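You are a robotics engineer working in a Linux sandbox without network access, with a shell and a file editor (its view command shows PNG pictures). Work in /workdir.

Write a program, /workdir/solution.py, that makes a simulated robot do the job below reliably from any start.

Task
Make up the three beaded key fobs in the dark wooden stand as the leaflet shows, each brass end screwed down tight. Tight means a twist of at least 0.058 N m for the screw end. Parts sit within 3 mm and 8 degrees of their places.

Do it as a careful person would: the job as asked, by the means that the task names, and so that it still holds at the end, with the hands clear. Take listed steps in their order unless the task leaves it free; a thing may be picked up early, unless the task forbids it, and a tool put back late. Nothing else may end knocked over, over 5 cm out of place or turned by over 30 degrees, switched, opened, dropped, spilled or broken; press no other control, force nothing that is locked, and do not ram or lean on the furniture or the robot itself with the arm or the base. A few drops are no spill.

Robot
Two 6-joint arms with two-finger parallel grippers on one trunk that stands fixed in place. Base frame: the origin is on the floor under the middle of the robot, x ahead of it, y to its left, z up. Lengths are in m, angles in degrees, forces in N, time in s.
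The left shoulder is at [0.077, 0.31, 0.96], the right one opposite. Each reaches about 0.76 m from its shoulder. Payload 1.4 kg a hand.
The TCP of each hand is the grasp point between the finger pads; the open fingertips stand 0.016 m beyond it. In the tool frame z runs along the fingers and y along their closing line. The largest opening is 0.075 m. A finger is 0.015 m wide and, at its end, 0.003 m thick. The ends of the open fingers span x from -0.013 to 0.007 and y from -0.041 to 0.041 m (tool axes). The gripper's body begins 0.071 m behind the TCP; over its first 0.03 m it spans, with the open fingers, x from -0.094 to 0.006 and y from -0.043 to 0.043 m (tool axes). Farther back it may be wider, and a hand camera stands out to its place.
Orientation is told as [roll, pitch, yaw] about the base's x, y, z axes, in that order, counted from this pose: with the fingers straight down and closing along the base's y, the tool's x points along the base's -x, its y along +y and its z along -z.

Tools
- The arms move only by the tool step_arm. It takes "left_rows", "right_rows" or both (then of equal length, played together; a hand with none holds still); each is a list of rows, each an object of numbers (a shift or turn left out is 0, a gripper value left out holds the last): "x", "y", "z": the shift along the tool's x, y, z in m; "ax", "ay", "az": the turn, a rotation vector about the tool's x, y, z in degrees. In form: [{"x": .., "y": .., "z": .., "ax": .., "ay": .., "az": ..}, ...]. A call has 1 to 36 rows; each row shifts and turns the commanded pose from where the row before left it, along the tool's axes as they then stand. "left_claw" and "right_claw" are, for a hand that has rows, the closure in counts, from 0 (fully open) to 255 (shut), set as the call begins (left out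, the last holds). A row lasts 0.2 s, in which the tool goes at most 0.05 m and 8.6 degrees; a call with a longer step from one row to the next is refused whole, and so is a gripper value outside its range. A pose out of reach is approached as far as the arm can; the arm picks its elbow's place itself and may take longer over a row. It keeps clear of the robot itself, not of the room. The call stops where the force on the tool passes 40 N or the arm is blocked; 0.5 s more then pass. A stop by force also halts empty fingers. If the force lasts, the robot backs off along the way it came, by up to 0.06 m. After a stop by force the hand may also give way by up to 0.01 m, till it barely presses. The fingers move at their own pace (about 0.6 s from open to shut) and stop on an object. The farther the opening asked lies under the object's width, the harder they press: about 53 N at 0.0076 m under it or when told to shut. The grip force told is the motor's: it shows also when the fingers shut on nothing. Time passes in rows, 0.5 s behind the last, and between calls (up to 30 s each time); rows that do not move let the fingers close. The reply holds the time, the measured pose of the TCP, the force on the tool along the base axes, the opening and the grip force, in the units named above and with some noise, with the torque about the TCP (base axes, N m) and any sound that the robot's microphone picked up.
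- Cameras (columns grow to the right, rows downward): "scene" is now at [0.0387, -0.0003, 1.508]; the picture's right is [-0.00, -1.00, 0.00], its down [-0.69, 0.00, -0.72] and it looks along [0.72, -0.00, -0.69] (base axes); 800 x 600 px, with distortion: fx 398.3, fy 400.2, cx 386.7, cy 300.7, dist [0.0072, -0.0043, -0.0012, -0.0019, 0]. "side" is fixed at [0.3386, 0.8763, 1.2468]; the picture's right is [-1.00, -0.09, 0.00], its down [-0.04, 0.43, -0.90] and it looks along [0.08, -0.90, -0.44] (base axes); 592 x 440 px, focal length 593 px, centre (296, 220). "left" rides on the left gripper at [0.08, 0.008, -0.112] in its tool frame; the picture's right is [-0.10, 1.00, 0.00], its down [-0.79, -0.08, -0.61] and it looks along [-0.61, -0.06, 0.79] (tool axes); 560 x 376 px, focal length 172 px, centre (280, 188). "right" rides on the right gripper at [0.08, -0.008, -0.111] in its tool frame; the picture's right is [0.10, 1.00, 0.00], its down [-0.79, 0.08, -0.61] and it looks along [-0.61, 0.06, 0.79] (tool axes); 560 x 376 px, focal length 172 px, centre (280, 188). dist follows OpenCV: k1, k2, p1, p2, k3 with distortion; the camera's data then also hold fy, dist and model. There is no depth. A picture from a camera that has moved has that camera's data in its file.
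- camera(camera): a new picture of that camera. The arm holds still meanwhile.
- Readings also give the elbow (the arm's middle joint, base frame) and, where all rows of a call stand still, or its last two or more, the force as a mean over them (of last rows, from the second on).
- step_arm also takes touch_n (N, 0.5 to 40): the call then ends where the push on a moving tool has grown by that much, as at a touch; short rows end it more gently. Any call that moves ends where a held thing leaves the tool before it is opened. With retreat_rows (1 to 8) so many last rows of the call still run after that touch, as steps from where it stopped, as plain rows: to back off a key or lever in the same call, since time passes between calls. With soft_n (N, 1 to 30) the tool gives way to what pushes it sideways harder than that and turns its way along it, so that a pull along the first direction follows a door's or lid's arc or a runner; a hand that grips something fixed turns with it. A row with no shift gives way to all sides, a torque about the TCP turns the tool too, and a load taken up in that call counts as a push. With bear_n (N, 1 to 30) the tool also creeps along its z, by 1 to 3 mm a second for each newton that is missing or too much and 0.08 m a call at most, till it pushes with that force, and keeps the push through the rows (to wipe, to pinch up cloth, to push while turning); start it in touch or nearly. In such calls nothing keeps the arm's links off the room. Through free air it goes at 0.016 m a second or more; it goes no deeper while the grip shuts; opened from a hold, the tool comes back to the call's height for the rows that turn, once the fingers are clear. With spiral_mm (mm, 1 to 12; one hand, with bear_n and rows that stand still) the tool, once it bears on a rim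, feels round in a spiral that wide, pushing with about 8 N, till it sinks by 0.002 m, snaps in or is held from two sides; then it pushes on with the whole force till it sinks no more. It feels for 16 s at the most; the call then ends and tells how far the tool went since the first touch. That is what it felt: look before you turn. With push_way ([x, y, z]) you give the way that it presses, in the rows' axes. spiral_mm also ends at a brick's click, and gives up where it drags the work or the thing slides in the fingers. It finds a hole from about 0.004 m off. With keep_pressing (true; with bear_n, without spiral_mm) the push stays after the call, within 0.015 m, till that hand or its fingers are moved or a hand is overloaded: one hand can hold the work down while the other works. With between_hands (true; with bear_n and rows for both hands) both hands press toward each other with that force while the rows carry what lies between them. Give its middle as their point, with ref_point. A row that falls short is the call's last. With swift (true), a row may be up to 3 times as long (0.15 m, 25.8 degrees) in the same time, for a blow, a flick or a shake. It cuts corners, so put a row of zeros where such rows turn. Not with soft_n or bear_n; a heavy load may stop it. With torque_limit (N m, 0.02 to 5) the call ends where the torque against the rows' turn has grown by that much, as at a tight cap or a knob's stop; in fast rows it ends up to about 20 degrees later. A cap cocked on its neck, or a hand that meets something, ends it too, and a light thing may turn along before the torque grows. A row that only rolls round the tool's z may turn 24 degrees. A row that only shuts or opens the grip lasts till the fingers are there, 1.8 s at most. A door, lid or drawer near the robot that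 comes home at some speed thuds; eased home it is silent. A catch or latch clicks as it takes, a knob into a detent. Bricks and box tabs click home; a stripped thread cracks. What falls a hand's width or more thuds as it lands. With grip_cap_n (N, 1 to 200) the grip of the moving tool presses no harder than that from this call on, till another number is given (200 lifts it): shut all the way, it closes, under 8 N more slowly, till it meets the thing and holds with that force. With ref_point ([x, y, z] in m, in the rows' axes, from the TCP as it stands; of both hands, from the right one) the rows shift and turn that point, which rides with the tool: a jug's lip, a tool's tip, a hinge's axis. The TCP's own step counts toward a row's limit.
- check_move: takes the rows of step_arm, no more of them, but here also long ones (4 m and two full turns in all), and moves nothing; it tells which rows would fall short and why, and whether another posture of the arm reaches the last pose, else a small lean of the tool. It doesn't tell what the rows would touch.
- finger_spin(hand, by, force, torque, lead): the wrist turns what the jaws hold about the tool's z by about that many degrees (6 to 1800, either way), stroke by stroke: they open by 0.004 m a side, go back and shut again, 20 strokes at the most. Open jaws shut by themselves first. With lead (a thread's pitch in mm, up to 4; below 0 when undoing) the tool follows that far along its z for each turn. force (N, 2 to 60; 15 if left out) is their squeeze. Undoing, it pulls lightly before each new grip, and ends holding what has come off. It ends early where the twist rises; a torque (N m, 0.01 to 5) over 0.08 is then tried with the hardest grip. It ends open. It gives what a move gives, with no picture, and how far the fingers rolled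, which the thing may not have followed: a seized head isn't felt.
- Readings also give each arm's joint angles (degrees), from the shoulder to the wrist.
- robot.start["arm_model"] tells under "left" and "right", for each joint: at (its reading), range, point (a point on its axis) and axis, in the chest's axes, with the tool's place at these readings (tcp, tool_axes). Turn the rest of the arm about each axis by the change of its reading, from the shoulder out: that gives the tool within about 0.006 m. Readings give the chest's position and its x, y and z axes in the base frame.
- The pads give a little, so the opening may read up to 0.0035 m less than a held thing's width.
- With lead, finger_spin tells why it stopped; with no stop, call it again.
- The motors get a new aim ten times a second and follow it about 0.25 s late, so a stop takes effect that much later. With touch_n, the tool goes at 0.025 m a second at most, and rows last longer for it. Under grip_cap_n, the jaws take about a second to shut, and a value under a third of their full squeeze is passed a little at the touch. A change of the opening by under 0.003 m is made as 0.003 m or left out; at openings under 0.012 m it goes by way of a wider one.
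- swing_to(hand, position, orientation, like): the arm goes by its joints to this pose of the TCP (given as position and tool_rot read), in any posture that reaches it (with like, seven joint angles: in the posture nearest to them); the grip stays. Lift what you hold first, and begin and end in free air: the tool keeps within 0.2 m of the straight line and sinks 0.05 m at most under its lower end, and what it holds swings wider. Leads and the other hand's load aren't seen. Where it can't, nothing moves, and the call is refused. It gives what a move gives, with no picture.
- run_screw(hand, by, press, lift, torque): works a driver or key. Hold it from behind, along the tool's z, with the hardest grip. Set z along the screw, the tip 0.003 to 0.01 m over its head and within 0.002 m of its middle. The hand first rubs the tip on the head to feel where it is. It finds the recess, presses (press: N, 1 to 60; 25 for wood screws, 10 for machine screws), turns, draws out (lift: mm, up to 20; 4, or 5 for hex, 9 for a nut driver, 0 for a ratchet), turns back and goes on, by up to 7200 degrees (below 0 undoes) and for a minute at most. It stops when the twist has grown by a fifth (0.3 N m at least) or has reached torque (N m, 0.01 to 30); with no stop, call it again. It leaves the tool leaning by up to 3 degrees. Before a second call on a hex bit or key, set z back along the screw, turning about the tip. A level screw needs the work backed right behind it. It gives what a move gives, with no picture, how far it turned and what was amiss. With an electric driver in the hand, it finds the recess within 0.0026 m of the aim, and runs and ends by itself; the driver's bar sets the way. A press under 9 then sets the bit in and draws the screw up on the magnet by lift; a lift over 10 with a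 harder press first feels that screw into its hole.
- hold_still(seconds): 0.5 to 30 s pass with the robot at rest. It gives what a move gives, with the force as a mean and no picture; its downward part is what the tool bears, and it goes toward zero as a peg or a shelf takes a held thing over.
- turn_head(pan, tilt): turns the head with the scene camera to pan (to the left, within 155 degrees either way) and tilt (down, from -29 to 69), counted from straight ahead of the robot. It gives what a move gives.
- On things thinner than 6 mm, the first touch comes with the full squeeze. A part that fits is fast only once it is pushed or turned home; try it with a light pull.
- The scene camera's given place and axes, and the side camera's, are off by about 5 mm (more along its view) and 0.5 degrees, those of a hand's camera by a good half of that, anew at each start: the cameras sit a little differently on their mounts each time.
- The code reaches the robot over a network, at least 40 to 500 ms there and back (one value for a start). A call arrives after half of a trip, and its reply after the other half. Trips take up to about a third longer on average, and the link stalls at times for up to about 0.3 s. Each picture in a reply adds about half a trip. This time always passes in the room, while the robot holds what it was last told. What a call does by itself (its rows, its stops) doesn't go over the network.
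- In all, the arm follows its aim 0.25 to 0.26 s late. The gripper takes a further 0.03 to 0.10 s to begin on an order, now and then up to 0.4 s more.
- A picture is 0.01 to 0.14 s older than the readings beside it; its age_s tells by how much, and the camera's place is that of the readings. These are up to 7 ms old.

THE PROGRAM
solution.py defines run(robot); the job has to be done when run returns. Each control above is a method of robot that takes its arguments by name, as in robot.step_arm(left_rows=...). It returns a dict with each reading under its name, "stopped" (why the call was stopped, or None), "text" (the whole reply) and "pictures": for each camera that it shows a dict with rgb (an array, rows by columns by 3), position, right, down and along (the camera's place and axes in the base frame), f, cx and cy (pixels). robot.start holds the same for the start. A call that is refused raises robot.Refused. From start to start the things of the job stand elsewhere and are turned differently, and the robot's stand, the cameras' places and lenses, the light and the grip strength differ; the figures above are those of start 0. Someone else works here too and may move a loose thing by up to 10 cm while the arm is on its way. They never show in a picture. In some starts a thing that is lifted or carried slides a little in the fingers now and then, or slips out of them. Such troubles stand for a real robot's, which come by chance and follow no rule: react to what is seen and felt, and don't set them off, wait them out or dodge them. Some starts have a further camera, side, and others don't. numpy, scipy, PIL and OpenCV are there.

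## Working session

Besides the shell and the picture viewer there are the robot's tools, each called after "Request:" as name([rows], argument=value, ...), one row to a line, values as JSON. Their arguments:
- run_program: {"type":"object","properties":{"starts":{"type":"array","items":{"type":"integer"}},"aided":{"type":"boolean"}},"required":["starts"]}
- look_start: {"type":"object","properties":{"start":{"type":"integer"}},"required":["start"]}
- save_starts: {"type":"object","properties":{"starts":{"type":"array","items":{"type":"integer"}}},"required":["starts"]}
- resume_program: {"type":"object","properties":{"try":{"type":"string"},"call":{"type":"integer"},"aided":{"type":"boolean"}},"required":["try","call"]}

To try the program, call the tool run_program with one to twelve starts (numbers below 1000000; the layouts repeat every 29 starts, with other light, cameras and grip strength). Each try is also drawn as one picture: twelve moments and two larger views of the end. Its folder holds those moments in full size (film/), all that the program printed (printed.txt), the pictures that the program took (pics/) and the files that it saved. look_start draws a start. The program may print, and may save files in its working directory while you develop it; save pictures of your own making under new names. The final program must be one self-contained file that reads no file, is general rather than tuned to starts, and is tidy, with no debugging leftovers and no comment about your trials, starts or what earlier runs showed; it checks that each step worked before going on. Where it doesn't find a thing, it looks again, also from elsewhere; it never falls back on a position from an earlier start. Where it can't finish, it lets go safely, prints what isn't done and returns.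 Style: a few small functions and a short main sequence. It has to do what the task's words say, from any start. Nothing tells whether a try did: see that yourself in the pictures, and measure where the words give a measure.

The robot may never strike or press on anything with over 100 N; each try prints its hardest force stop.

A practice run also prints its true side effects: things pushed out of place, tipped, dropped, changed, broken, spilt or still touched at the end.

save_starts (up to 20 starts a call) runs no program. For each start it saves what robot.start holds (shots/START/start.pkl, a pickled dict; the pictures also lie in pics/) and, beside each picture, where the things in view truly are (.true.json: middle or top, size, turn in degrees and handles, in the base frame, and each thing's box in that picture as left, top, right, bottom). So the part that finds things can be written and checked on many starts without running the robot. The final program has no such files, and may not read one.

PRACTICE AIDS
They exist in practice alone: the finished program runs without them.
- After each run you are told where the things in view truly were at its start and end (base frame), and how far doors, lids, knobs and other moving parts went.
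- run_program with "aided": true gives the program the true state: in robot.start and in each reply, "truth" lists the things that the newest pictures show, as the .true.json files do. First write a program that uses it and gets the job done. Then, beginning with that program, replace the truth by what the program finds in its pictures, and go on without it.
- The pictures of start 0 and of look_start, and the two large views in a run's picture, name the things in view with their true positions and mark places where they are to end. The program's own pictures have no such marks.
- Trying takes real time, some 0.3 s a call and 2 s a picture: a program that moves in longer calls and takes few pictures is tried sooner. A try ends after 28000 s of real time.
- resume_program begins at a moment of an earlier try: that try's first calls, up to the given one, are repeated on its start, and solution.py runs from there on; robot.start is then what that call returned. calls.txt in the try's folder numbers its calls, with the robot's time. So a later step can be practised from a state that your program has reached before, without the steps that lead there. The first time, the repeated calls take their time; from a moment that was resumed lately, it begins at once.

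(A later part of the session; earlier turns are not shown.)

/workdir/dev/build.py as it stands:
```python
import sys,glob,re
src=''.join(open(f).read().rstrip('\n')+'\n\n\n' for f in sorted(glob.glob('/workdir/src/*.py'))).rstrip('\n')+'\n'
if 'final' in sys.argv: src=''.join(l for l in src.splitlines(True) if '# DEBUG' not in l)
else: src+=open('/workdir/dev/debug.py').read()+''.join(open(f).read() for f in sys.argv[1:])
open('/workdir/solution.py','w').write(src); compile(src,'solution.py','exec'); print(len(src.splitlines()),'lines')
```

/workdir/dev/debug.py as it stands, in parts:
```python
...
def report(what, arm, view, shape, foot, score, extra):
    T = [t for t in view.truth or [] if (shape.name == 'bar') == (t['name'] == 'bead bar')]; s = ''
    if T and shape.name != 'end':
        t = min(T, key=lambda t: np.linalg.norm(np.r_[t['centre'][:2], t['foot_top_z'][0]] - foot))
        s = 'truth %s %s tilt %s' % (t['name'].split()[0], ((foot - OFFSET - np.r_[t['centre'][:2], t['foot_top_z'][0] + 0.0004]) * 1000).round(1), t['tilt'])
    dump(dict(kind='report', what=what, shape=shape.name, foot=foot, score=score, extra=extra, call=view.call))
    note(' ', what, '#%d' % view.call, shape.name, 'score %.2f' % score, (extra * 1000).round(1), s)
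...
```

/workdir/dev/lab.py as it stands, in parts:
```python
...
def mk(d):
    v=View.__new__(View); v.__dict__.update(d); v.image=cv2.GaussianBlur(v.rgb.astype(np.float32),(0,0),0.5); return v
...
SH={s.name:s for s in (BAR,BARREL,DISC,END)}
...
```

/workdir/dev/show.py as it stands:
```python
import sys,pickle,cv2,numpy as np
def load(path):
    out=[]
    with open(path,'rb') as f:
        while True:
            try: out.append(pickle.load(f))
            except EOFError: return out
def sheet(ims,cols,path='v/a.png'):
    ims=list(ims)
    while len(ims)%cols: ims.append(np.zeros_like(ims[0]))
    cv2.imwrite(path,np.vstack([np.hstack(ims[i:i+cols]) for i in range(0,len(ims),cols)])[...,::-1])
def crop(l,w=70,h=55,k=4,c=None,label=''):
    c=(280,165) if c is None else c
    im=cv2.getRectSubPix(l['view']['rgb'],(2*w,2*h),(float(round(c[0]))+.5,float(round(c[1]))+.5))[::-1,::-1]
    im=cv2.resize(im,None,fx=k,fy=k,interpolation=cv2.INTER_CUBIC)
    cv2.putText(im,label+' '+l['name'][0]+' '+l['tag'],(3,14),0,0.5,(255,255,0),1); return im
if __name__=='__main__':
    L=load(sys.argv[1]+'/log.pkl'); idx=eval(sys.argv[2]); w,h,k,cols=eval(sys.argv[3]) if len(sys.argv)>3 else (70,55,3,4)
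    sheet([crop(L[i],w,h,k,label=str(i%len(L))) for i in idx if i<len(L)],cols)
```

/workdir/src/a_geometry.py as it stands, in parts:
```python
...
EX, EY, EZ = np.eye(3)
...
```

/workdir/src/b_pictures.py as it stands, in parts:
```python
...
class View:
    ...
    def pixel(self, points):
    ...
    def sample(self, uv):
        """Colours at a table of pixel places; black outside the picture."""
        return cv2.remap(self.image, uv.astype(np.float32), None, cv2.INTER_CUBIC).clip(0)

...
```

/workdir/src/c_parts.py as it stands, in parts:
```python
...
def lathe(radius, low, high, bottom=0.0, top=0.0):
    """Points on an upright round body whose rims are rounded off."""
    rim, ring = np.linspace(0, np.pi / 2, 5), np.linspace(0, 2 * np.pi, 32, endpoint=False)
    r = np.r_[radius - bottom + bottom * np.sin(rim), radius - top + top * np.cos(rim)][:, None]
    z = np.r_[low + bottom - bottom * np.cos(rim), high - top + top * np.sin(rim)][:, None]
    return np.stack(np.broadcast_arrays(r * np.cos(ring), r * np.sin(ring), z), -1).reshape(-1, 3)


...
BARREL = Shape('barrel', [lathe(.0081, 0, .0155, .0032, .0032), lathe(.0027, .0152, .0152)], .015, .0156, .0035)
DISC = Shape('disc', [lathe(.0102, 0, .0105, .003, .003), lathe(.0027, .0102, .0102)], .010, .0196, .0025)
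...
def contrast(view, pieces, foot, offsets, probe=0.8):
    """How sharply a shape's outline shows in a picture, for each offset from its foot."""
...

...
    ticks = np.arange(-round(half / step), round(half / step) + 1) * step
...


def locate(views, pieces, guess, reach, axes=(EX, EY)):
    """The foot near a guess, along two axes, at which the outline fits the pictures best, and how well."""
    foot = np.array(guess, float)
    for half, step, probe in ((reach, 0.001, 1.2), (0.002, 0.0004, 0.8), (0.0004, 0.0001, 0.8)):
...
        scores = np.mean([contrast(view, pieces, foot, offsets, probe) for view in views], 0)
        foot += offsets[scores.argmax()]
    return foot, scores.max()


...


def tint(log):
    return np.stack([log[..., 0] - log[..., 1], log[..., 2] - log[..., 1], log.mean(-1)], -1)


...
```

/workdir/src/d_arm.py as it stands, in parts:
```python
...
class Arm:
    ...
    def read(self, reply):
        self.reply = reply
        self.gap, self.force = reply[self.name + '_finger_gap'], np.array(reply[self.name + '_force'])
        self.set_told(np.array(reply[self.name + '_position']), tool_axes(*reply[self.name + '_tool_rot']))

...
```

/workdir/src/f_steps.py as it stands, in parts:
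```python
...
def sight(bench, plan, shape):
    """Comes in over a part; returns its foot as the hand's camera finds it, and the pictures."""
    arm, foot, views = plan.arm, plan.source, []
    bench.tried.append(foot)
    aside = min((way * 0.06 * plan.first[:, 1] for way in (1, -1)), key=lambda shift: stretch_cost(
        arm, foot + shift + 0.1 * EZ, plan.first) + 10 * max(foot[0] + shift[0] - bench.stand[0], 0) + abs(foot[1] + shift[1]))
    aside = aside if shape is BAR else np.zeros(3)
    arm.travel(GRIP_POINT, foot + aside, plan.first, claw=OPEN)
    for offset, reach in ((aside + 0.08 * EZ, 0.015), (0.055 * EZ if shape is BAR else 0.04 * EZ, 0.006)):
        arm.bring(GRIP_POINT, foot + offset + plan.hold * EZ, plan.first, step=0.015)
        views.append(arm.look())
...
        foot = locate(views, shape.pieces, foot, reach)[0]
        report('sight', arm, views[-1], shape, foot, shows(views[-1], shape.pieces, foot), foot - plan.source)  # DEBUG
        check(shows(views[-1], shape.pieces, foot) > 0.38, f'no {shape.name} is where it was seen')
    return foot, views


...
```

```bash
cd /workdir && export OMP_NUM_THREADS=1 && python3 - <<'E'
import re
p='src/c_parts.py'; s=open(p).read()
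old=s[s.index("def locate("):s.index("def tint(")]
new='''def grid(half, step, axes=(EX, EY)):
    ticks = np.arange(-round(half / step), round(half / step) + 1) * step
    return np.stack(np.meshgrid(ticks, ticks), -1).reshape(-1, 2) @ np.array(axes)


def locate(views, pieces, guess, reach, axes=(EX, EY)):
    """The foot near a guess, along two axes, at which the outline fits the pictures best, and how well."""
    foot = np.array(guess, float)
    for half, step, probe in ((reach, 0.001, 1.2), (0.002, 0.0004, 0.8), (0.0004, 0.0001, 0.8)):
        offsets = grid(half, step, axes)
        scores = np.mean([contrast(view, pieces, foot, offsets, probe) for view in views], 0)
        foot += offsets[scores.argmax()]
    return foot, scores.max()


def spot_bead(view, shape, guess, reach):
    """The rough foot of a standing bead near a guess, by its outline and by its bore, which is darker than its rim."""
    offsets, top = grid(reach, 0.001), guess + shape.height * EZ
    shift = (view.pixel(top + offsets) - view.pixel(top))[:, None]
    rim, bore = (np.log(view.sample(view.pixel(top + lathe(radius, 0, 0)[:32:4]) + shift).mean(2) + 25)
                 for radius in (0.0048, 0.0008))
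    shade = (np.percentile(rim, 25, axis=1) - bore.mean(1)).clip(0, 0.8)
    scores = contrast(view, shape.pieces, guess, offsets, 1.2) + 0.4 * shade - 400 * (offsets ** 2).sum(1)
    return guess + offsets[scores.argmax()]


'''
open(p,'w').write(s.replace(old,new))
p='src/f_steps.py'; s=open(p).read()
old="        foot = locate(views, shape.pieces, foot, reach)[0]\n        report('sight'"
new="        if shape is BARREL or shape is DISC:\n            foot, reach = spot_bead(views[-1], shape, foot, reach), 0.003\n        foot = locate(views, shape.pieces, foot, reach)[0]\n        report('sight'"
assert old in s
open(p,'w').write(s.replace(old,new))
E
cat > /tmp/p9.py <<'E'
exec(open('dev/lab.py').read())
D=pickle.load(open('v/d3.pkl','rb'))
print(D[0].keys(), len(D[0]['views']))
E0=[];E1=[]
for o in D:
    if np.linalg.norm((o['guess']-o['true'])[:2])>0.02: continue
    vs=[mk(v) for v in o['views']]; sh=SH[o['shape']]
    f0=f1=o['guess']
    for k,reach in zip(range(len(vs)),(0.015,0.006)):
        f0=locate(vs[:k+1],sh.pieces,f0,reach)[0]
        f1=locate(vs[:k+1],sh.pieces,spot_bead(vs[k],sh,f1,reach),0.003)[0]
    E0.append(np.linalg.norm((f0-o['true'])[:2])*1000); E1.append(np.linalg.norm((f1-o['true'])[:2])*1000)
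    if np.linalg.norm(f0-f1)>0.0005: print(o['run'],o['call'],o['colour'],round(E0[-1],1),round(E1[-1],1))
print(len(E0),np.percentile(E0,[50,90,99,100]),np.percentile(E1,[50,90,99,100]))
E
python3 /tmp/p9.py
```

```text
dict_keys(['run', 'call', 'shape', 'colour', 'views', 'true', 'guess', 'got']) 2
029_start44 141 white 10.4 0.5
197 [ 0.5     0.8314  1.4328 10.4463] [0.5    0.8127 1.2443 1.7103]
```

```bash
cd /workdir && python3 dev/build.py && grep -c "x_slip\|inject" solution.py
```

```text
1337 lines
0
```

Request:
run_program(starts=[46,47,48,58,59,61,62,64,66,68,71,73], aided=true)

```text
start 46: the program ran to its end; ended at 1872 s after 1243 calls; force stops 0; side effects: none; picture: runs/030_start46/film.png
truly, at the start (base frame, m): bead bar middle [0.44, -0.008, 0.789], turned -79.0 degrees; bead bar middle [0.45, -0.057, 0.789], turned -79.0 degrees; bead bar middle [0.459, -0.106, 0.789], turned -79.0 degrees; black disc bead middle [0.492, 0.304, 0.749], turned 112.0 degrees; orange barrel bead middle [0.429, -0.212, 0.751], turned 83.0 degrees; white disc bead middle [0.476, -0.264, 0.749], turned 83.0 degrees; orange barrel bead middle [0.425, -0.262, 0.751], turned 83.0 degrees; black disc bead middle [0.449, 0.283, 0.749], turned 112.0 degrees; blue barrel bead middle [0.476, -0.221, 0.751], turned 83.0 degrees; white barrel bead middle [0.511, 0.257, 0.751], turned 112.0 degrees; red barrel bead middle [0.467, 0.24, 0.751], turned 112.0 degrees; blue barrel bead middle [0.577, -0.227, 0.751], turned 83.0 degrees; green barrel bead middle [0.42, 0.217, 0.751], turned 112.0 degrees; yellow barrel bead middle [0.566, -0.278, 0.751], turned 83.0 degrees; brown barrel bead middle [0.539, 0.326, 0.751], turned 112.0 degrees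; green barrel bead middle [0.524, -0.222, 0.751], turned 83.0 degrees
truly, at the end (base frame, m): bead bar middle [0.55, 0.085, 0.793], turned -94.0 degrees; bead bar middle [0.55, 0.01, 0.793], turned -94.0 degrees; bead bar middle [0.55, -0.065, 0.793], turned -94.0 degrees; black disc bead middle [0.55, 0.086, 0.776], turned 80.0 degrees; orange barrel bead middle [0.55, 0.085, 0.788], turned 108.0 degrees; white disc bead middle [0.55, 0.086, 0.801], turned 93.0 degrees; orange barrel bead middle [0.55, 0.085, 0.813], turned 105.0 degrees; black disc bead middle [0.55, 0.086, 0.826], turned 80.0 degrees; blue barrel bead middle [0.55, 0.011, 0.823], turned 92.0 degrees; white barrel bead middle [0.55, 0.011, 0.793], turned 83.0 degrees; red barrel bead middle [0.55, 0.011, 0.808], turned 86.0 degrees; blue barrel bead middle [0.55, 0.011, 0.778], turned 100.0 degrees; green barrel bead middle [0.549, -0.065, 0.823], turned 86.0 degrees; yellow barrel bead middle [0.55, -0.065, 0.793], turned 97.0 degrees; brown barrel bead middle [0.55, -0.065, 0.808], turned 63.0 degrees; green barrel bead middle [0.55, -0.066, 0.778], turned 90.0 degrees

start 47: the program ran to its end; ended at 2074 s after 1186 calls; force stops 0; side effects: none; picture: runs/030_start47/film.png
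truly, at the start (base frame, m): bead bar middle [0.466, -0.015, 0.789], turned -63.0 degrees; bead bar middle [0.489, -0.059, 0.789], turned -63.0 degrees; bead bar middle [0.512, -0.104, 0.789], turned -63.0 degrees; black disc bead middle [0.576, 0.209, 0.749], turned 82.0 degrees; orange barrel bead middle [0.463, -0.316, 0.751], turned 87.0 degrees; white disc bead middle [0.513, -0.365, 0.749], turned 87.0 degrees; orange barrel bead middle [0.462, -0.367, 0.751], turned 87.0 degrees; black disc bead middle [0.528, 0.213, 0.749], turned 82.0 degrees; blue barrel bead middle [0.51, -0.321, 0.751], turned 87.0 degrees; white barrel bead middle [0.568, 0.158, 0.751], turned 82.0 degrees; red barrel bead middle [0.522, 0.167, 0.751], turned 82.0 degrees; blue barrel bead middle [0.611, -0.32, 0.751], turned 87.0 degrees; green barrel bead middle [0.47, 0.17, 0.751], turned 82.0 degrees; yellow barrel bead middle [0.604, -0.371, 0.751], turned 87.0 degrees; brown barrel bead middle [0.627, 0.204, 0.751], turned 82.0 degrees; green barrel bead middle [0.558, -0.319, 0.751], turned 87.0 degrees
truly, at the end (base frame, m): bead bar middle [0.6, -0.015, 0.793], turned -94.0 degrees; bead bar middle [0.6, -0.09, 0.793], turned -93.0 degrees; bead bar middle [0.6, -0.165, 0.793], turned -90.0 degrees; black disc bead middle [0.6, -0.015, 0.776], turned 60.0 degrees; orange barrel bead middle [0.6, -0.015, 0.788], turned 113.0 degrees; white disc bead middle [0.601, -0.015, 0.801], turned 94.0 degrees; orange barrel bead middle [0.601, -0.015, 0.813], turned 117.0 degrees; black disc bead middle [0.601, -0.015, 0.826], turned 56.0 degrees; blue barrel bead middle [0.601, -0.09, 0.823], turned 93.0 degrees; white barrel bead middle [0.6, -0.09, 0.793], turned 57.0 degrees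; red barrel bead middle [0.6, -0.09, 0.808], turned 40.0 degrees; blue barrel bead middle [0.6, -0.09, 0.778], turned 100.0 degrees; green barrel bead middle [0.6, -0.165, 0.823], turned 92.0 degrees; yellow barrel bead middle [0.6, -0.165, 0.793], turned 59.0 degrees; brown barrel bead middle [0.6, -0.164, 0.808], turned -43.0 degrees; green barrel bead middle [0.6, -0.165, 0.778], turned 75.0 degrees

start 48: the program ran to its end; ended at 2228 s after 1257 calls; force stops 0; side effects: none; picture: runs/030_start48/film.png
truly, at the start (base frame, m): bead bar middle [0.448, 0.075, 0.789], turned -86.0 degrees; bead bar middle [0.452, 0.026, 0.789], turned -86.0 degrees; bead bar middle [0.456, -0.024, 0.789], turned -86.0 degrees; black disc bead middle [0.586, 0.287, 0.749], turned 89.0 degrees; orange barrel bead middle [0.399, -0.275, 0.751], turned 86.0 degrees; white disc bead middle [0.448, -0.324, 0.749], turned 86.0 degrees; orange barrel bead middle [0.398, -0.325, 0.751], turned 86.0 degrees; black disc bead middle [0.539, 0.285, 0.749], turned 89.0 degrees; blue barrel bead middle [0.446, -0.281, 0.751], turned 86.0 degrees; white barrel bead middle [0.585, 0.236, 0.751], turned 89.0 degrees; red barrel bead middle [0.538, 0.238, 0.751], turned 89.0 degrees; blue barrel bead middle [0.547, -0.281, 0.751], turned 86.0 degrees; green barrel bead middle [0.486, 0.235, 0.751], turned 89.0 degrees; yellow barrel bead middle [0.54, -0.333, 0.751], turned 86.0 degrees; brown barrel bead middle [0.637, 0.289, 0.751], turned 89.0 degrees; green barrel bead middle [0.494, -0.28, 0.751], turned 86.0 degrees
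truly, at the end (base frame, m): bead bar middle [0.55, 0.036, 0.793], turned -94.0 degrees; bead bar middle [0.55, -0.115, 0.793], turned -93.0 degrees; bead bar middle [0.55, -0.04, 0.793], turned -94.0 degrees; black disc bead middle [0.55, 0.035, 0.776], turned 44.0 degrees; orange barrel bead middle [0.55, 0.035, 0.813], turned 87.0 degrees; white disc bead middle [0.55, 0.035, 0.801], turned 90.0 degrees; orange barrel bead middle [0.55, 0.036, 0.788], turned 110.0 degrees; black disc bead middle [0.55, 0.035, 0.826], turned 48.0 degrees; blue barrel bead middle [0.55, -0.04, 0.823], turned 110.0 degrees; white barrel bead middle [0.55, -0.039, 0.793], turned 54.0 degrees; red barrel bead middle [0.55, -0.04, 0.808], turned 42.0 degrees; blue barrel bead middle [0.551, -0.04, 0.778], turned 111.0 degrees; green barrel bead middle [0.55, -0.115, 0.823], turned -13.0 degrees; yellow barrel bead middle [0.55, -0.115, 0.793], turned 102.0 degrees; brown barrel bead middle [0.55, -0.115, 0.808], turned 42.0 degrees; green barrel bead middle [0.551, -0.115, 0.778], turned 96.0 degrees

start 58: the program ran to its end; ended at 1950 s after 1265 calls; force stops 0; side effects: none; picture: runs/030_start58/film.png
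truly, at the start (base frame, m): bead bar middle [0.472, 0.06, 0.789], turned -85.0 degrees; bead bar middle [0.476, 0.01, 0.789], turned -85.0 degrees; bead bar middle [0.481, -0.04, 0.789], turned -85.0 degrees; black disc bead middle [0.558, 0.319, 0.749], turned 65.0 degrees; orange barrel bead middle [0.449, -0.261, 0.751], turned 111.0 degrees; white disc bead middle [0.514, -0.285, 0.749], turned 111.0 degrees; orange barrel bead middle [0.469, -0.307, 0.751], turned 111.0 degrees; black disc bead middle [0.513, 0.336, 0.749], turned 65.0 degrees; blue barrel bead middle [0.494, -0.246, 0.751], turned 111.0 degrees; white barrel bead middle [0.536, 0.272, 0.751], turned 65.0 degrees; red barrel bead middle [0.494, 0.294, 0.751], turned 65.0 degrees; blue barrel bead middle [0.586, -0.204, 0.751], turned 111.0 degrees; green barrel bead middle [0.445, 0.312, 0.751], turned 65.0 degrees; yellow barrel bead middle [0.601, -0.254, 0.751], turned 111.0 degrees; brown barrel bead middle [0.605, 0.299, 0.751], turned 65.0 degrees; green barrel bead middle [0.537, -0.225, 0.751], turned 111.0 degrees
truly, at the end (base frame, m): bead bar middle [0.6, 0.085, 0.793], turned -94.0 degrees; bead bar middle [0.6, 0.01, 0.793], turned -93.0 degrees; bead bar middle [0.6, -0.065, 0.793], turned -92.0 degrees; black disc bead middle [0.6, 0.084, 0.776], turned 36.0 degrees; orange barrel bead middle [0.6, 0.085, 0.788], turned 137.0 degrees; white disc bead middle [0.6, 0.085, 0.801], turned 106.0 degrees; orange barrel bead middle [0.6, 0.085, 0.813], turned 150.0 degrees; black disc bead middle [0.6, 0.084, 0.826], turned 38.0 degrees; blue barrel bead middle [0.601, 0.009, 0.823], turned 136.0 degrees; white barrel bead middle [0.601, 0.009, 0.793], turned 38.0 degrees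; red barrel bead middle [0.601, 0.009, 0.808], turned 32.0 degrees; blue barrel bead middle [0.601, 0.009, 0.778], turned 130.0 degrees; green barrel bead middle [0.601, -0.065, 0.823], turned 28.0 degrees; yellow barrel bead middle [0.6, -0.064, 0.793], turned 134.0 degrees; brown barrel bead middle [0.601, -0.065, 0.808], turned 16.0 degrees; green barrel bead middle [0.601, -0.064, 0.778], turned 127.0 degrees

start 59: the program ran to its end; ended at 2123 s after 1351 calls; force stops 0; side effects: none; picture: runs/030_start59/film.png
truly, at the start (base frame, m): bead bar middle [0.505, -0.128, 0.789], turned -64.0 degrees; bead bar middle [0.527, -0.173, 0.789], turned -64.0 degrees; bead bar middle [0.55, -0.218, 0.789], turned -64.0 degrees; black disc bead middle [0.611, 0.14, 0.749], turned 76.0 degrees; orange barrel bead middle [0.488, -0.444, 0.751], turned 115.0 degrees; white disc bead middle [0.555, -0.463, 0.749], turned 115.0 degrees; orange barrel bead middle [0.511, -0.488, 0.751], turned 115.0 degrees; black disc bead middle [0.564, 0.148, 0.749], turned 76.0 degrees; blue barrel bead middle [0.532, -0.426, 0.751], turned 115.0 degrees; white barrel bead middle [0.598, 0.09, 0.751], turned 76.0 degrees; red barrel bead middle [0.553, 0.103, 0.751], turned 76.0 degrees; blue barrel bead middle [0.621, -0.378, 0.751], turned 115.0 degrees; green barrel bead middle [0.502, 0.111, 0.751], turned 76.0 degrees; yellow barrel bead middle [0.639, -0.427, 0.751], turned 115.0 degrees; brown barrel bead middle [0.661, 0.129, 0.751], turned 76.0 degrees; green barrel bead middle [0.574, -0.402, 0.751], turned 115.0 degrees
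truly, at the end (base frame, m): bead bar middle [0.65, -0.065, 0.793], turned -94.0 degrees; bead bar middle [0.65, -0.14, 0.793], turned -93.0 degrees; bead bar middle [0.65, -0.215, 0.793], turned -94.0 degrees; black disc bead middle [0.651, -0.065, 0.826], turned 38.0 degrees; orange barrel bead middle [0.65, -0.065, 0.813], turned 145.0 degrees; white disc bead middle [0.65, -0.065, 0.801], turned 149.0 degrees; orange barrel bead middle [0.65, -0.065, 0.788], turned 157.0 degrees; black disc bead middle [0.651, -0.065, 0.776], turned 52.0 degrees; blue barrel bead middle [0.65, -0.141, 0.778], turned 119.0 degrees; white barrel bead middle [0.651, -0.141, 0.793], turned 39.0 degrees; red barrel bead middle [0.65, -0.141, 0.808], turned 26.0 degrees; blue barrel bead middle [0.65, -0.14, 0.823], turned -66.0 degrees; green barrel bead middle [0.651, -0.215, 0.823], turned -121.0 degrees; yellow barrel bead middle [0.65, -0.216, 0.793], turned 126.0 degrees; brown barrel bead middle [0.65, -0.216, 0.808], turned 14.0 degrees; green barrel bead middle [0.651, -0.215, 0.778], turned 123.0 degrees

start 61: the program ran to its end; ended at 2365 s after 1379 calls; force stops 0; side effects: none; picture: runs/030_start61/film.png
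truly, at the start (base frame, m): bead bar middle [0.502, 0.095, 0.789], turned -93.0 degrees; bead bar middle [0.5, 0.045, 0.789], turned -93.0 degrees; bead bar middle [0.498, -0.005, 0.789], turned -93.0 degrees; black disc bead middle [0.552, 0.315, 0.749], turned 78.0 degrees; orange barrel bead middle [0.442, -0.23, 0.751], turned 73.0 degrees; white disc bead middle [0.478, -0.288, 0.749], turned 73.0 degrees; orange barrel bead middle [0.429, -0.278, 0.751], turned 73.0 degrees; black disc bead middle [0.505, 0.322, 0.749], turned 78.0 degrees; blue barrel bead middle [0.486, -0.246, 0.751], turned 73.0 degrees; white barrel bead middle [0.541, 0.265, 0.751], turned 78.0 degrees; red barrel bead middle [0.496, 0.276, 0.751], turned 78.0 degrees; blue barrel bead middle [0.585, -0.269, 0.751], turned 73.0 degrees; green barrel bead middle [0.444, 0.283, 0.751], turned 78.0 degrees; yellow barrel bead middle [0.566, -0.317, 0.751], turned 73.0 degrees; brown barrel bead middle [0.603, 0.307, 0.751], turned 78.0 degrees; green barrel bead middle [0.533, -0.255, 0.751], turned 73.0 degrees
truly, at the end (base frame, m): bead bar middle [0.6, 0.086, 0.793], turned -94.0 degrees; bead bar middle [0.6, 0.011, 0.793], turned -93.0 degrees; bead bar middle [0.6, -0.065, 0.793], turned -94.0 degrees; black disc bead middle [0.6, 0.085, 0.776], turned 49.0 degrees; orange barrel bead middle [0.6, 0.085, 0.788], turned 93.0 degrees; white disc bead middle [0.6, 0.085, 0.801], turned 120.0 degrees; orange barrel bead middle [0.6, 0.085, 0.813], turned 130.0 degrees; black disc bead middle [0.6, 0.086, 0.826], turned 70.0 degrees; blue barrel bead middle [0.6, 0.01, 0.823], turned 95.0 degrees; white barrel bead middle [0.6, 0.01, 0.793], turned 51.0 degrees; red barrel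 bead middle [0.6, 0.01, 0.808], turned 39.0 degrees; blue barrel bead middle [0.601, 0.01, 0.778], turned 104.0 degrees; green barrel bead middle [0.599, -0.065, 0.823], turned 47.0 degrees; yellow barrel bead middle [0.6, -0.065, 0.793], turned 94.0 degrees; brown barrel bead middle [0.599, -0.065, 0.808], turned 63.0 degrees; green barrel bead middle [0.6, -0.065, 0.778], turned 87.0 degrees

start 62: the program ran to its end; ended at 2310 s after 1215 calls; force stops 0; side effects: none; picture: runs/030_start62/film.png
truly, at the start (base frame, m): bead bar middle [0.508, 0.083, 0.789], turned -89.0 degrees; bead bar middle [0.51, 0.033, 0.789], turned -89.0 degrees; bead bar middle [0.511, -0.017, 0.789], turned -89.0 degrees; black disc bead middle [0.574, 0.238, 0.749], turned 85.0 degrees; orange barrel bead middle [0.443, -0.336, 0.751], turned 117.0 degrees; white disc bead middle [0.511, -0.352, 0.749], turned 117.0 degrees; orange barrel bead middle [0.468, -0.379, 0.751], turned 117.0 degrees; black disc bead middle [0.527, 0.239, 0.749], turned 85.0 degrees; blue barrel bead middle [0.487, -0.316, 0.751], turned 117.0 degrees; white barrel bead middle [0.569, 0.187, 0.751], turned 85.0 degrees; red barrel bead middle [0.522, 0.193, 0.751], turned 85.0 degrees; blue barrel bead middle [0.573, -0.264, 0.751], turned 117.0 degrees; green barrel bead middle [0.471, 0.194, 0.751], turned 85.0 degrees; yellow barrel bead middle [0.593, -0.312, 0.751], turned 117.0 degrees; brown barrel bead middle [0.625, 0.235, 0.751], turned 85.0 degrees; green barrel bead middle [0.527, -0.29, 0.751], turned 117.0 degrees
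truly, at the end (base frame, m): bead bar middle [0.6, 0.035, 0.793], turned -94.0 degrees; bead bar middle [0.6, -0.115, 0.793], turned -94.0 degrees; bead bar middle [0.6, -0.04, 0.793], turned -93.0 degrees; black disc bead middle [0.6, 0.035, 0.776], turned 57.0 degrees; orange barrel bead middle [0.6, 0.035, 0.788], turned 147.0 degrees; white disc bead middle [0.599, 0.035, 0.801], turned 171.0 degrees; orange barrel bead middle [0.6, 0.035, 0.813], turned 152.0 degrees; black disc bead middle [0.6, 0.035, 0.826], turned 62.0 degrees; blue barrel bead middle [0.601, -0.04, 0.823], turned 139.0 degrees; white barrel bead middle [0.6, -0.04, 0.793], turned 62.0 degrees; red barrel bead middle [0.6, -0.04, 0.808], turned 57.0 degrees; blue barrel bead middle [0.601, -0.04, 0.778], turned 130.0 degrees; green barrel bead middle [0.6, -0.114, 0.823], turned -128.0 degrees; yellow barrel bead middle [0.601, -0.115, 0.793], turned 123.0 degrees; brown barrel bead middle [0.6, -0.115, 0.808], turned 0.0 degrees; green barrel bead middle [0.601, -0.115, 0.778], turned 123.0 degrees

start 64: the program ran to its end; ended at 1958 s after 1276 calls; force stops 0; side effects: none; picture: runs/030_start64/film.png
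truly, at the start (base frame, m): bead bar middle [0.536, -0.062, 0.789], turned -87.0 degrees; bead bar middle [0.538, -0.112, 0.789], turned -87.0 degrees; bead bar middle [0.541, -0.162, 0.789], turned -87.0 degrees; black disc bead middle [0.525, 0.275, 0.749], turned 102.0 degrees; orange barrel bead middle [0.476, -0.288, 0.751], turned 70.0 degrees; white disc bead middle [0.509, -0.349, 0.749], turned 70.0 degrees; orange barrel bead middle [0.461, -0.336, 0.751], turned 70.0 degrees; black disc bead middle [0.479, 0.262, 0.749], turned 102.0 degrees; blue barrel bead middle [0.52, -0.307, 0.751], turned 70.0 degrees; white barrel bead middle [0.536, 0.225, 0.751], turned 102.0 degrees; red barrel bead middle [0.49, 0.217, 0.751], turned 102.0 degrees; blue barrel bead middle [0.617, -0.335, 0.751], turned 70.0 degrees; green barrel bead middle [0.44, 0.202, 0.751], turned 102.0 degrees; yellow barrel bead middle [0.595, -0.382, 0.751], turned 70.0 degrees; brown barrel bead middle [0.575, 0.289, 0.751], turned 102.0 degrees; green barrel bead middle [0.566, -0.318, 0.751], turned 70.0 degrees
truly, at the end (base frame, m): bead bar middle [0.6, 0.035, 0.793], turned -93.0 degrees; bead bar middle [0.6, -0.115, 0.793], turned -94.0 degrees; bead bar middle [0.6, -0.04, 0.793], turned -94.0 degrees; black disc bead middle [0.6, 0.035, 0.826], turned 67.0 degrees; orange barrel bead middle [0.6, 0.035, 0.813], turned 85.0 degrees; white disc bead middle [0.6, 0.035, 0.801], turned 86.0 degrees; orange barrel bead middle [0.6, 0.035, 0.788], turned 95.0 degrees; black disc bead middle [0.6, 0.035, 0.776], turned 73.0 degrees; blue barrel bead middle [0.601, -0.04, 0.823], turned 84.0 degrees; white barrel bead middle [0.601, -0.04, 0.793], turned 72.0 degrees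; red barrel bead middle [0.601, -0.04, 0.808], turned 72.0 degrees; blue barrel bead middle [0.601, -0.04, 0.778], turned 95.0 degrees; green barrel bead middle [0.599, -0.114, 0.823], turned 58.0 degrees; yellow barrel bead middle [0.599, -0.115, 0.793], turned 88.0 degrees; brown barrel bead middle [0.599, -0.114, 0.808], turned 34.0 degrees; green barrel bead middle [0.6, -0.115, 0.778], turned 83.0 degrees

start 66: the program ran to its end; ended at 2257 s after 1179 calls; force stops 0; side effects: none; picture: runs/030_start66/film.png
truly, at the start (base frame, m): bead bar middle [0.339, -0.004, 0.789], turned -93.0 degrees; bead bar middle [0.336, -0.054, 0.789], turned -93.0 degrees; bead bar middle [0.334, -0.104, 0.789], turned -93.0 degrees; black disc bead middle [0.431, 0.24, 0.749], turned 108.0 degrees; orange barrel bead middle [0.47, -0.286, 0.751], turned 98.0 degrees; white disc bead middle [0.528, -0.324, 0.749], turned 98.0 degrees; orange barrel bead middle [0.479, -0.335, 0.751], turned 98.0 degrees; black disc bead middle [0.387, 0.222, 0.749], turned 108.0 degrees; blue barrel bead middle [0.517, -0.281, 0.751], turned 98.0 degrees; white barrel bead middle [0.447, 0.191, 0.751], turned 108.0 degrees; red barrel bead middle [0.401, 0.178, 0.751], turned 108.0 degrees; blue barrel bead middle [0.616, -0.261, 0.751], turned 98.0 degrees; green barrel bead middle [0.353, 0.159, 0.751], turned 108.0 degrees; yellow barrel bead middle [0.619, -0.313, 0.751], turned 98.0 degrees; brown barrel bead middle [0.479, 0.257, 0.751], turned 108.0 degrees; green barrel bead middle [0.564, -0.27, 0.751], turned 98.0 degrees
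truly, at the end (base frame, m): bead bar middle [0.5, -0.04, 0.793], turned -94.0 degrees; bead bar middle [0.5, -0.115, 0.793], turned -94.0 degrees; bead bar middle [0.5, 0.035, 0.793], turned -94.0 degrees; black disc bead middle [0.5, 0.035, 0.826], turned 81.0 degrees; orange barrel bead middle [0.5, 0.035, 0.788], turned 127.0 degrees; white disc bead middle [0.5, 0.035, 0.801], turned 144.0 degrees; orange barrel bead middle [0.5, 0.035, 0.813], turned 132.0 degrees; black disc bead middle [0.5, 0.036, 0.776], turned 82.0 degrees; blue barrel bead middle [0.5, -0.04, 0.823], turned 130.0 degrees; white barrel bead middle [0.5, -0.041, 0.793], turned 86.0 degrees; red barrel bead middle [0.5, -0.04, 0.808], turned 87.0 degrees; blue barrel bead middle [0.501, -0.04, 0.778], turned 119.0 degrees; green barrel bead middle [0.501, -0.115, 0.778], turned 64.0 degrees; yellow barrel bead middle [0.5, -0.115, 0.793], turned 116.0 degrees; brown barrel bead middle [0.5, -0.116, 0.808], turned 60.0 degrees; green barrel bead middle [0.5, -0.116, 0.823], turned 104.0 degrees

start 68: the program ran to its end; ended at 1943 s after 1186 calls; force stops 0; side effects: none; picture: runs/030_start68/film.png
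truly, at the start (base frame, m): bead bar middle [0.392, -0.02, 0.789], turned -105.0 degrees; bead bar middle [0.378, -0.068, 0.789], turned -105.0 degrees; bead bar middle [0.365, -0.116, 0.789], turned -105.0 degrees; black disc bead middle [0.431, 0.188, 0.749], turned 85.0 degrees; orange barrel bead middle [0.452, -0.335, 0.751], turned 87.0 degrees; white disc bead middle [0.501, -0.384, 0.749], turned 87.0 degrees; orange barrel bead middle [0.451, -0.385, 0.751], turned 87.0 degrees; black disc bead middle [0.384, 0.188, 0.749], turned 85.0 degrees; blue barrel bead middle [0.499, -0.34, 0.751], turned 87.0 degrees; white barrel bead middle [0.427, 0.137, 0.751], turned 85.0 degrees; red barrel bead middle [0.38, 0.142, 0.751], turned 85.0 degrees; blue barrel bead middle [0.6, -0.34, 0.751], turned 87.0 degrees; green barrel bead middle [0.328, 0.143, 0.751], turned 85.0 degrees; yellow barrel bead middle [0.593, -0.392, 0.751], turned 87.0 degrees; brown barrel bead middle [0.482, 0.186, 0.751], turned 85.0 degrees; green barrel bead middle [0.547, -0.339, 0.751], turned 87.0 degrees
truly, at the end (base frame, m): bead bar middle [0.5, -0.165, 0.793], turned -94.0 degrees; bead bar middle [0.5, -0.015, 0.793], turned -94.0 degrees; bead bar middle [0.5, -0.09, 0.793], turned -94.0 degrees; black disc bead middle [0.5, -0.015, 0.826], turned 63.0 degrees; orange barrel bead middle [0.5, -0.015, 0.788], turned 118.0 degrees; white disc bead middle [0.5, -0.015, 0.801], turned 136.0 degrees; orange barrel bead middle [0.5, -0.015, 0.813], turned 125.0 degrees; black disc bead middle [0.5, -0.015, 0.776], turned 63.0 degrees; blue barrel bead middle [0.5, -0.089, 0.823], turned 105.0 degrees; white barrel bead middle [0.5, -0.089, 0.793], turned 52.0 degrees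; red barrel bead middle [0.5, -0.089, 0.808], turned 46.0 degrees; blue barrel bead middle [0.5, -0.089, 0.778], turned 110.0 degrees; green barrel bead middle [0.501, -0.165, 0.823], turned 36.0 degrees; yellow barrel bead middle [0.501, -0.164, 0.793], turned 111.0 degrees; brown barrel bead middle [0.501, -0.165, 0.808], turned 49.0 degrees; green barrel bead middle [0.501, -0.164, 0.778], turned 105.0 degrees
bead 1 of fob 1: no disc is where it was seen

start 71: the program ran to its end; ended at 2630 s after 1350 calls; force stops 0; side effects: none; picture: runs/030_start71/film.png
truly, at the start (base frame, m): bead bar middle [0.451, 0.128, 0.789], turned -61.0 degrees; bead bar middle [0.475, 0.084, 0.789], turned -61.0 degrees; bead bar middle [0.499, 0.04, 0.789], turned -61.0 degrees; black disc bead middle [0.535, 0.3, 0.749], turned 90.0 degrees; orange barrel bead middle [0.556, -0.249, 0.751], turned 82.0 degrees; white disc bead middle [0.601, -0.302, 0.749], turned 82.0 degrees; orange barrel bead middle [0.551, -0.299, 0.751], turned 82.0 degrees; black disc bead middle [0.488, 0.297, 0.749], turned 90.0 degrees; blue barrel bead middle [0.603, -0.258, 0.751], turned 82.0 degrees; white barrel bead middle [0.535, 0.248, 0.751], turned 90.0 degrees; red barrel bead middle [0.488, 0.25, 0.751], turned 90.0 degrees; blue barrel bead middle [0.703, -0.266, 0.751], turned 82.0 degrees; green barrel bead middle [0.436, 0.246, 0.751], turned 90.0 degrees; yellow barrel bead middle [0.692, -0.317, 0.751], turned 82.0 degrees; brown barrel bead middle [0.587, 0.302, 0.751], turned 90.0 degrees; green barrel bead middle [0.65, -0.26, 0.751], turned 82.0 degrees
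truly, at the end (base frame, m): bead bar middle [0.6, 0.085, 0.793], turned -94.0 degrees; bead bar middle [0.6, 0.011, 0.793], turned -94.0 degrees; bead bar middle [0.6, -0.065, 0.793], turned -93.0 degrees; black disc bead middle [0.601, 0.085, 0.776], turned 61.0 degrees; orange barrel bead middle [0.6, 0.085, 0.813], turned 108.0 degrees; white disc bead middle [0.6, 0.085, 0.801], turned 112.0 degrees; orange barrel bead middle [0.6, 0.085, 0.788], turned 130.0 degrees; black disc bead middle [0.601, 0.085, 0.826], turned 73.0 degrees; blue barrel bead middle [0.6, 0.01, 0.778], turned 116.0 degrees; white barrel bead middle [0.6, 0.01, 0.793], turned 57.0 degrees; red barrel bead middle [0.6, 0.01, 0.808], turned 41.0 degrees; blue barrel bead middle [0.6, 0.01, 0.823], turned 19.0 degrees; green barrel bead middle [0.6, -0.066, 0.823], turned 91.0 degrees; yellow barrel bead middle [0.6, -0.065, 0.793], turned 47.0 degrees; brown barrel bead middle [0.6, -0.065, 0.808], turned -16.0 degrees; green barrel bead middle [0.6, -0.066, 0.778], turned 63.0 degrees

start 73: the program ran to its end; ended at 1940 s after 1180 calls; force stops 0; side effects: none; picture: runs/030_start73/film.png
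truly, at the start (base frame, m): bead bar middle [0.416, -0.016, 0.789], turned -125.0 degrees; bead bar middle [0.387, -0.057, 0.789], turned -125.0 degrees; bead bar middle [0.358, -0.097, 0.789], turned -125.0 degrees; black disc bead middle [0.461, 0.273, 0.749], turned 111.0 degrees; orange barrel bead middle [0.341, -0.316, 0.751], turned 99.0 degrees; white disc bead middle [0.399, -0.354, 0.749], turned 99.0 degrees; orange barrel bead middle [0.35, -0.366, 0.751], turned 99.0 degrees; black disc bead middle [0.417, 0.253, 0.749], turned 111.0 degrees; blue barrel bead middle [0.388, -0.312, 0.751], turned 99.0 degrees; white barrel bead middle [0.479, 0.225, 0.751], turned 111.0 degrees; red barrel bead middle [0.434, 0.21, 0.751], turned 111.0 degrees; blue barrel bead middle [0.487, -0.291, 0.751], turned 99.0 degrees; green barrel bead middle [0.387, 0.187, 0.751], turned 111.0 degrees; yellow barrel bead middle [0.49, -0.342, 0.751], turned 99.0 degrees; brown barrel bead middle [0.507, 0.294, 0.751], turned 111.0 degrees; green barrel bead middle [0.434, -0.3, 0.751], turned 99.0 degrees
truly, at the end (base frame, m): bead bar middle [0.5, -0.115, 0.793], turned -94.0 degrees; bead bar middle [0.5, -0.04, 0.793], turned -94.0 degrees; bead bar middle [0.5, 0.035, 0.793], turned -94.0 degrees; black disc bead middle [0.5, 0.035, 0.776], turned 82.0 degrees; orange barrel bead middle [0.5, 0.035, 0.813], turned 135.0 degrees; white disc bead middle [0.5, 0.036, 0.801], turned 159.0 degrees; orange barrel bead middle [0.499, 0.036, 0.788], turned 143.0 degrees; black disc bead middle [0.5, 0.036, 0.826], turned 82.0 degrees; blue barrel bead middle [0.501, -0.041, 0.823], turned 130.0 degrees; white barrel bead middle [0.5, -0.041, 0.793], turned 85.0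 degrees; red barrel bead middle [0.501, -0.041, 0.808], turned 93.0 degrees; blue barrel bead middle [0.501, -0.04, 0.778], turned 126.0 degrees; green barrel bead middle [0.5, -0.115, 0.823], turned 78.0 degrees; yellow barrel bead middle [0.501, -0.114, 0.793], turned 125.0 degrees; brown barrel bead middle [0.5, -0.115, 0.808], turned 65.0 degrees; green barrel bead middle [0.501, -0.115, 0.778], turned 118.0 degrees
```

```bash
cd /workdir; for d in runs/030_*; do echo "== $d $(grep -c TROUBLE $d/notes.txt) troubles; blocked $(grep -c 'blocked at' $d/notes.txt); seton $(grep -c '^set on' $d/notes.txt); sounds $(grep -c SOUND $d/notes.txt); nofit $(grep -c NOFIT $d/notes.txt)"; grep -E "^total" $d/notes.txt | tr '\n' ' '; echo; cat $d/printed.txt; done; grep -h SOUND runs/030_*/notes.txt | cut -d' ' -f3- | sort | uniq -c | sort -rn | head
```

```text
== runs/030_start46 0 troubles; blocked 0; seton 3; sounds 0; nofit 0
total 2183.8024 [] total 2214.1977 [] total 2201.3779 [] 
== runs/030_start47 0 troubles; blocked 0; seton 3; sounds 0; nofit 0
total 2210.5242 [] total 2330.5063 [] total 2209.7966 [] 
== runs/030_start48 0 troubles; blocked 0; seton 3; sounds 0; nofit 0
total 2214.0974 [] total 2212.3683 [] total 2198.877 [] 
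== runs/030_start58 0 troubles; blocked 1; seton 3; sounds 0; nofit 0
total 2188.7838 [] total 2212.1629 [] total 2193.8238 [] 
== runs/030_start59 0 troubles; blocked 2; seton 3; sounds 0; nofit 0
total 2216.2076 [] total 2252.7395 [] total 2203.0215 [] 
== runs/030_start61 0 troubles; blocked 2; seton 4; sounds 0; nofit 2
total 2185.6749 [] total 2227.6838 [] total 2193.3247 [] 
== runs/030_start62 0 troubles; blocked 2; seton 3; sounds 0; nofit 0
total 2201.7153 [] total 2200.6302 [] total 2252.3802 [] 
== runs/030_start64 0 troubles; blocked 0; seton 3; sounds 0; nofit 0
total 2201.4447 [] total 2199.1507 [] total 2195.1382 [] 
== runs/030_start66 0 troubles; blocked 0; seton 3; sounds 0; nofit 0
total 2218.7899 [] total 2170.5028 [] total 2186.8721 [] 
== runs/030_start68 1 troubles; blocked 0; seton 3; sounds 0; nofit 0
total 2219.273 [] total 2201.2636 [] total 2167.3402 [] 
bead 1 of fob 1: no disc is where it was seen
== runs/030_start71 0 troubles; blocked 2; seton 3; sounds 0; nofit 0
total 2187.6362 [] total 2212.4302 [] total 2317.2315 [] 
== runs/030_start73 0 troubles; blocked 0; seton 3; sounds 0; nofit 0
total 2216.3799 [] total 2296.1329 [] total 2185.1826 [] 
```

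View /workdir/runs/030_start71/film.png

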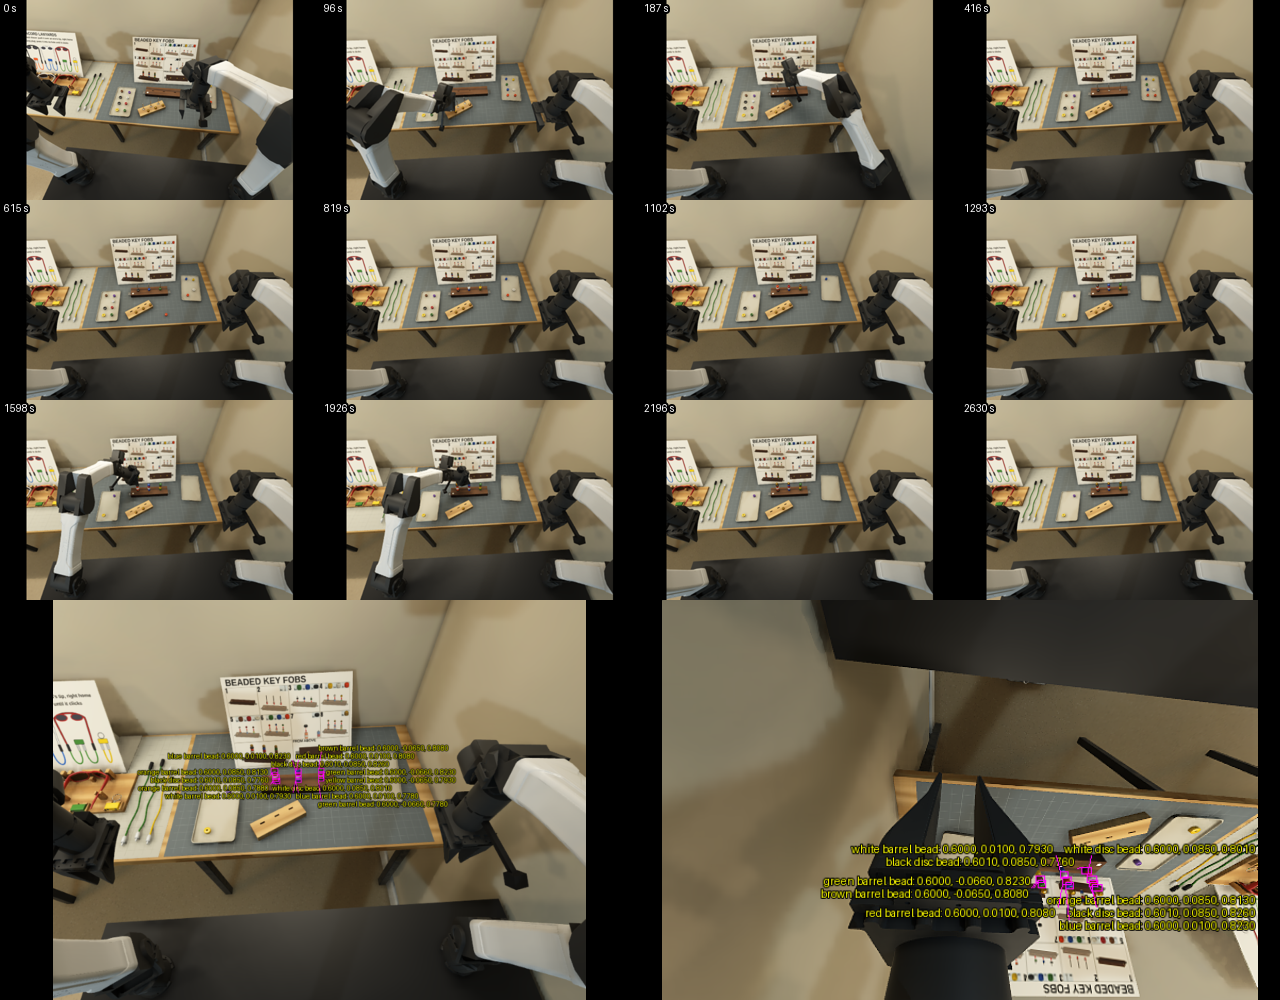

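```bash
cd /workdir && cat > /tmp/tq.py <<'E'
import glob,re,sys
for d in sorted(glob.glob('/workdir/runs/%s_*'%sys.argv[1])):
    S=[];out=[]
    for l in open(d+'/notes.txt'):
        if l.startswith('stroke '):
            by=float(re.search(r'by (\S+)',l).group(1)); tq=eval(re.findall(r'\[[^\]]*,[^\]]*\]',l)[-1]); S.append((by,tq[2]))
        if l.startswith('total'):
            free=sorted(s[1] for s in S[:-4]); out.append('free %.2f | %s'%(free[len(free)//2],' '.join('%.0f°:%.2f'%s for s in S[-3:]))); S=[]
    print(d[-7:],'   '.join(out))
E
python3 /tmp/tq.py 030; grep -B3 -A12 TROUBLE runs/030_start68/notes.txt | cut -c1-200
```

```text
start46 free 0.07 | 36°:0.00 5°:0.01 29°:0.22   free 0.07 | 17°:-0.07 5°:-0.04 29°:0.18   free 0.05 | 27°:-0.06 5°:-0.04 30°:0.11
start47 free 0.05 | 38°:0.05 5°:-0.03 30°:0.14   free 0.04 | 4°:-0.05 5°:-0.01 29°:0.20   free 0.05 | 79°:0.00 51°:0.00 29°:0.14
start48 free 0.05 | 17°:-0.01 4°:-0.02 29°:0.20   free 0.05 | 9°:-0.04 8°:-0.02 29°:0.19   free 0.06 | 77°:-0.03 5°:0.00 29°:0.18
start58 free 0.07 | 43°:-0.05 5°:0.03 29°:0.24   free 0.06 | 37°:0.03 6°:-0.04 29°:0.23   free 0.06 | 48°:-0.04 7°:-0.03 29°:0.21
start59 free 0.05 | 53°:0.00 4°:-0.03 29°:0.19   free 0.04 | 17°:-0.04 8°:0.00 29°:0.16   free 0.05 | 81°:-0.02 3°:-0.01 30°:0.08
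start61 free 0.05 | 32°:0.00 4°:-0.03 29°:0.23   free 0.04 | 66°:-0.05 10°:-0.06 29°:0.16   free 0.06 | 48°:-0.04 5°:-0.02 29°:0.21
start62 free 0.06 | 30°:0.02 5°:-0.03 29°:0.24   free 0.06 | 34°:0.01 5°:-0.05 29°:0.16   free 0.06 | 6°:0.01 6°:0.02 29°:0.19
start64 free 0.06 | 26°:0.00 5°:-0.02 29°:0.19   free 0.03 | 21°:0.02 13°:0.01 29°:0.20   free 0.05 | 74°:-0.01 6°:-0.04 28°:0.17
start66 free 0.07 | 31°:0.01 14°:0.07 29°:0.14   free 0.06 | 70°:0.00 10°:0.05 29°:0.19   free 0.06 | 40°:-0.03 7°:-0.04 29°:0.13
start68 free 0.06 | 31°:0.03 10°:-0.01 29°:0.23   free 0.05 | 31°:-0.01 5°:-0.07 29°:0.14   free 0.06 | 46°:0.01 8°:-0.01 29°:0.18
start71 free 0.04 | 44°:0.01 4°:0.06 29°:0.14   free 0.06 | 19°:-0.05 4°:-0.02 30°:0.10   free 0.05 | 16°:0.04 7°:0.04 29°:0.17
start73 free 0.05 | 30°:0.00 6°:-0.02 29°:0.15   free 0.07 | 36°:-0.05 17°:-0.02 29°:0.21   free 0.07 | 23°:-0.06 6°:0.00 29°:0.24
plan left cost 0.0 [436.  183.5 744.5] headings -18 -36 tilt 31 hold 0.0025 
  sight #219 disc score 0.89 [ 3.2 -2.2  0. ] truth black [0.1 0.  0.1] tilt 0
  sight #222 disc score 0.16 [ 3.2 -2.2  0. ] truth black [-16.9  25.    0.1] tilt 0
TROUBLE bead 1 of fob 1 no disc is where it was seen
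===== bead 1 of fob 1 t 231.4 237.6
call 226 offset [ 8.15 -6.7   0.  ] 8
survey #228 holder (array([373.4 , -74.53]), -14.7) green yellow red black white black orange orange purple brown white blue green yellow blue
plan left cost 0.0 [388.  183.5 744.5] headings -18 -36 tilt 31 hold 0.0025 
  sight #232 disc score 0.89 [ 3.6 -1.7  0. ] truth black [-0.5  0.5  0.1] tilt 0
  sight #235 disc score 0.89 [ 3.6 -1.7  0. ] truth black [-0.5  0.5  0.1] tilt 0
colour black disc [ 0.07 -0.07 -0.3 ] black 0.8381328
   trace (0.3 -0.2 8.2|-0 0 -0) (-1.3 1.1 4.9|1 -1 1) (0.3 0.6 3.1|0 -1 0) (-0.9 0.3 0.1|1 -1 1)
held [ 5.99 -0.   17.34] aside -0.6017 gap 0.0196
  in hand #248 disc score 0.74 [0.  0.8 0.3] truth black [ 0.  -0.1  0.1] tilt 0
  in hand #250 disc score 0.74 [ 0.  -0.6  0.8] truth black [-0.3  0.6 -0.1] tilt 0
   trace (-0.6 -0.4 12.2|0 0 -2) (0.7 0.0 10.6|-1 0 -3) (0.6 0.3 8.0|-1 -0 -3) (0.4 0.5 5.8|-1 -1 -3) (-0.4 1.5 2.4|-1 -2 -2) (-0.2 1.3 -0.4|-1 -2 -2)
```

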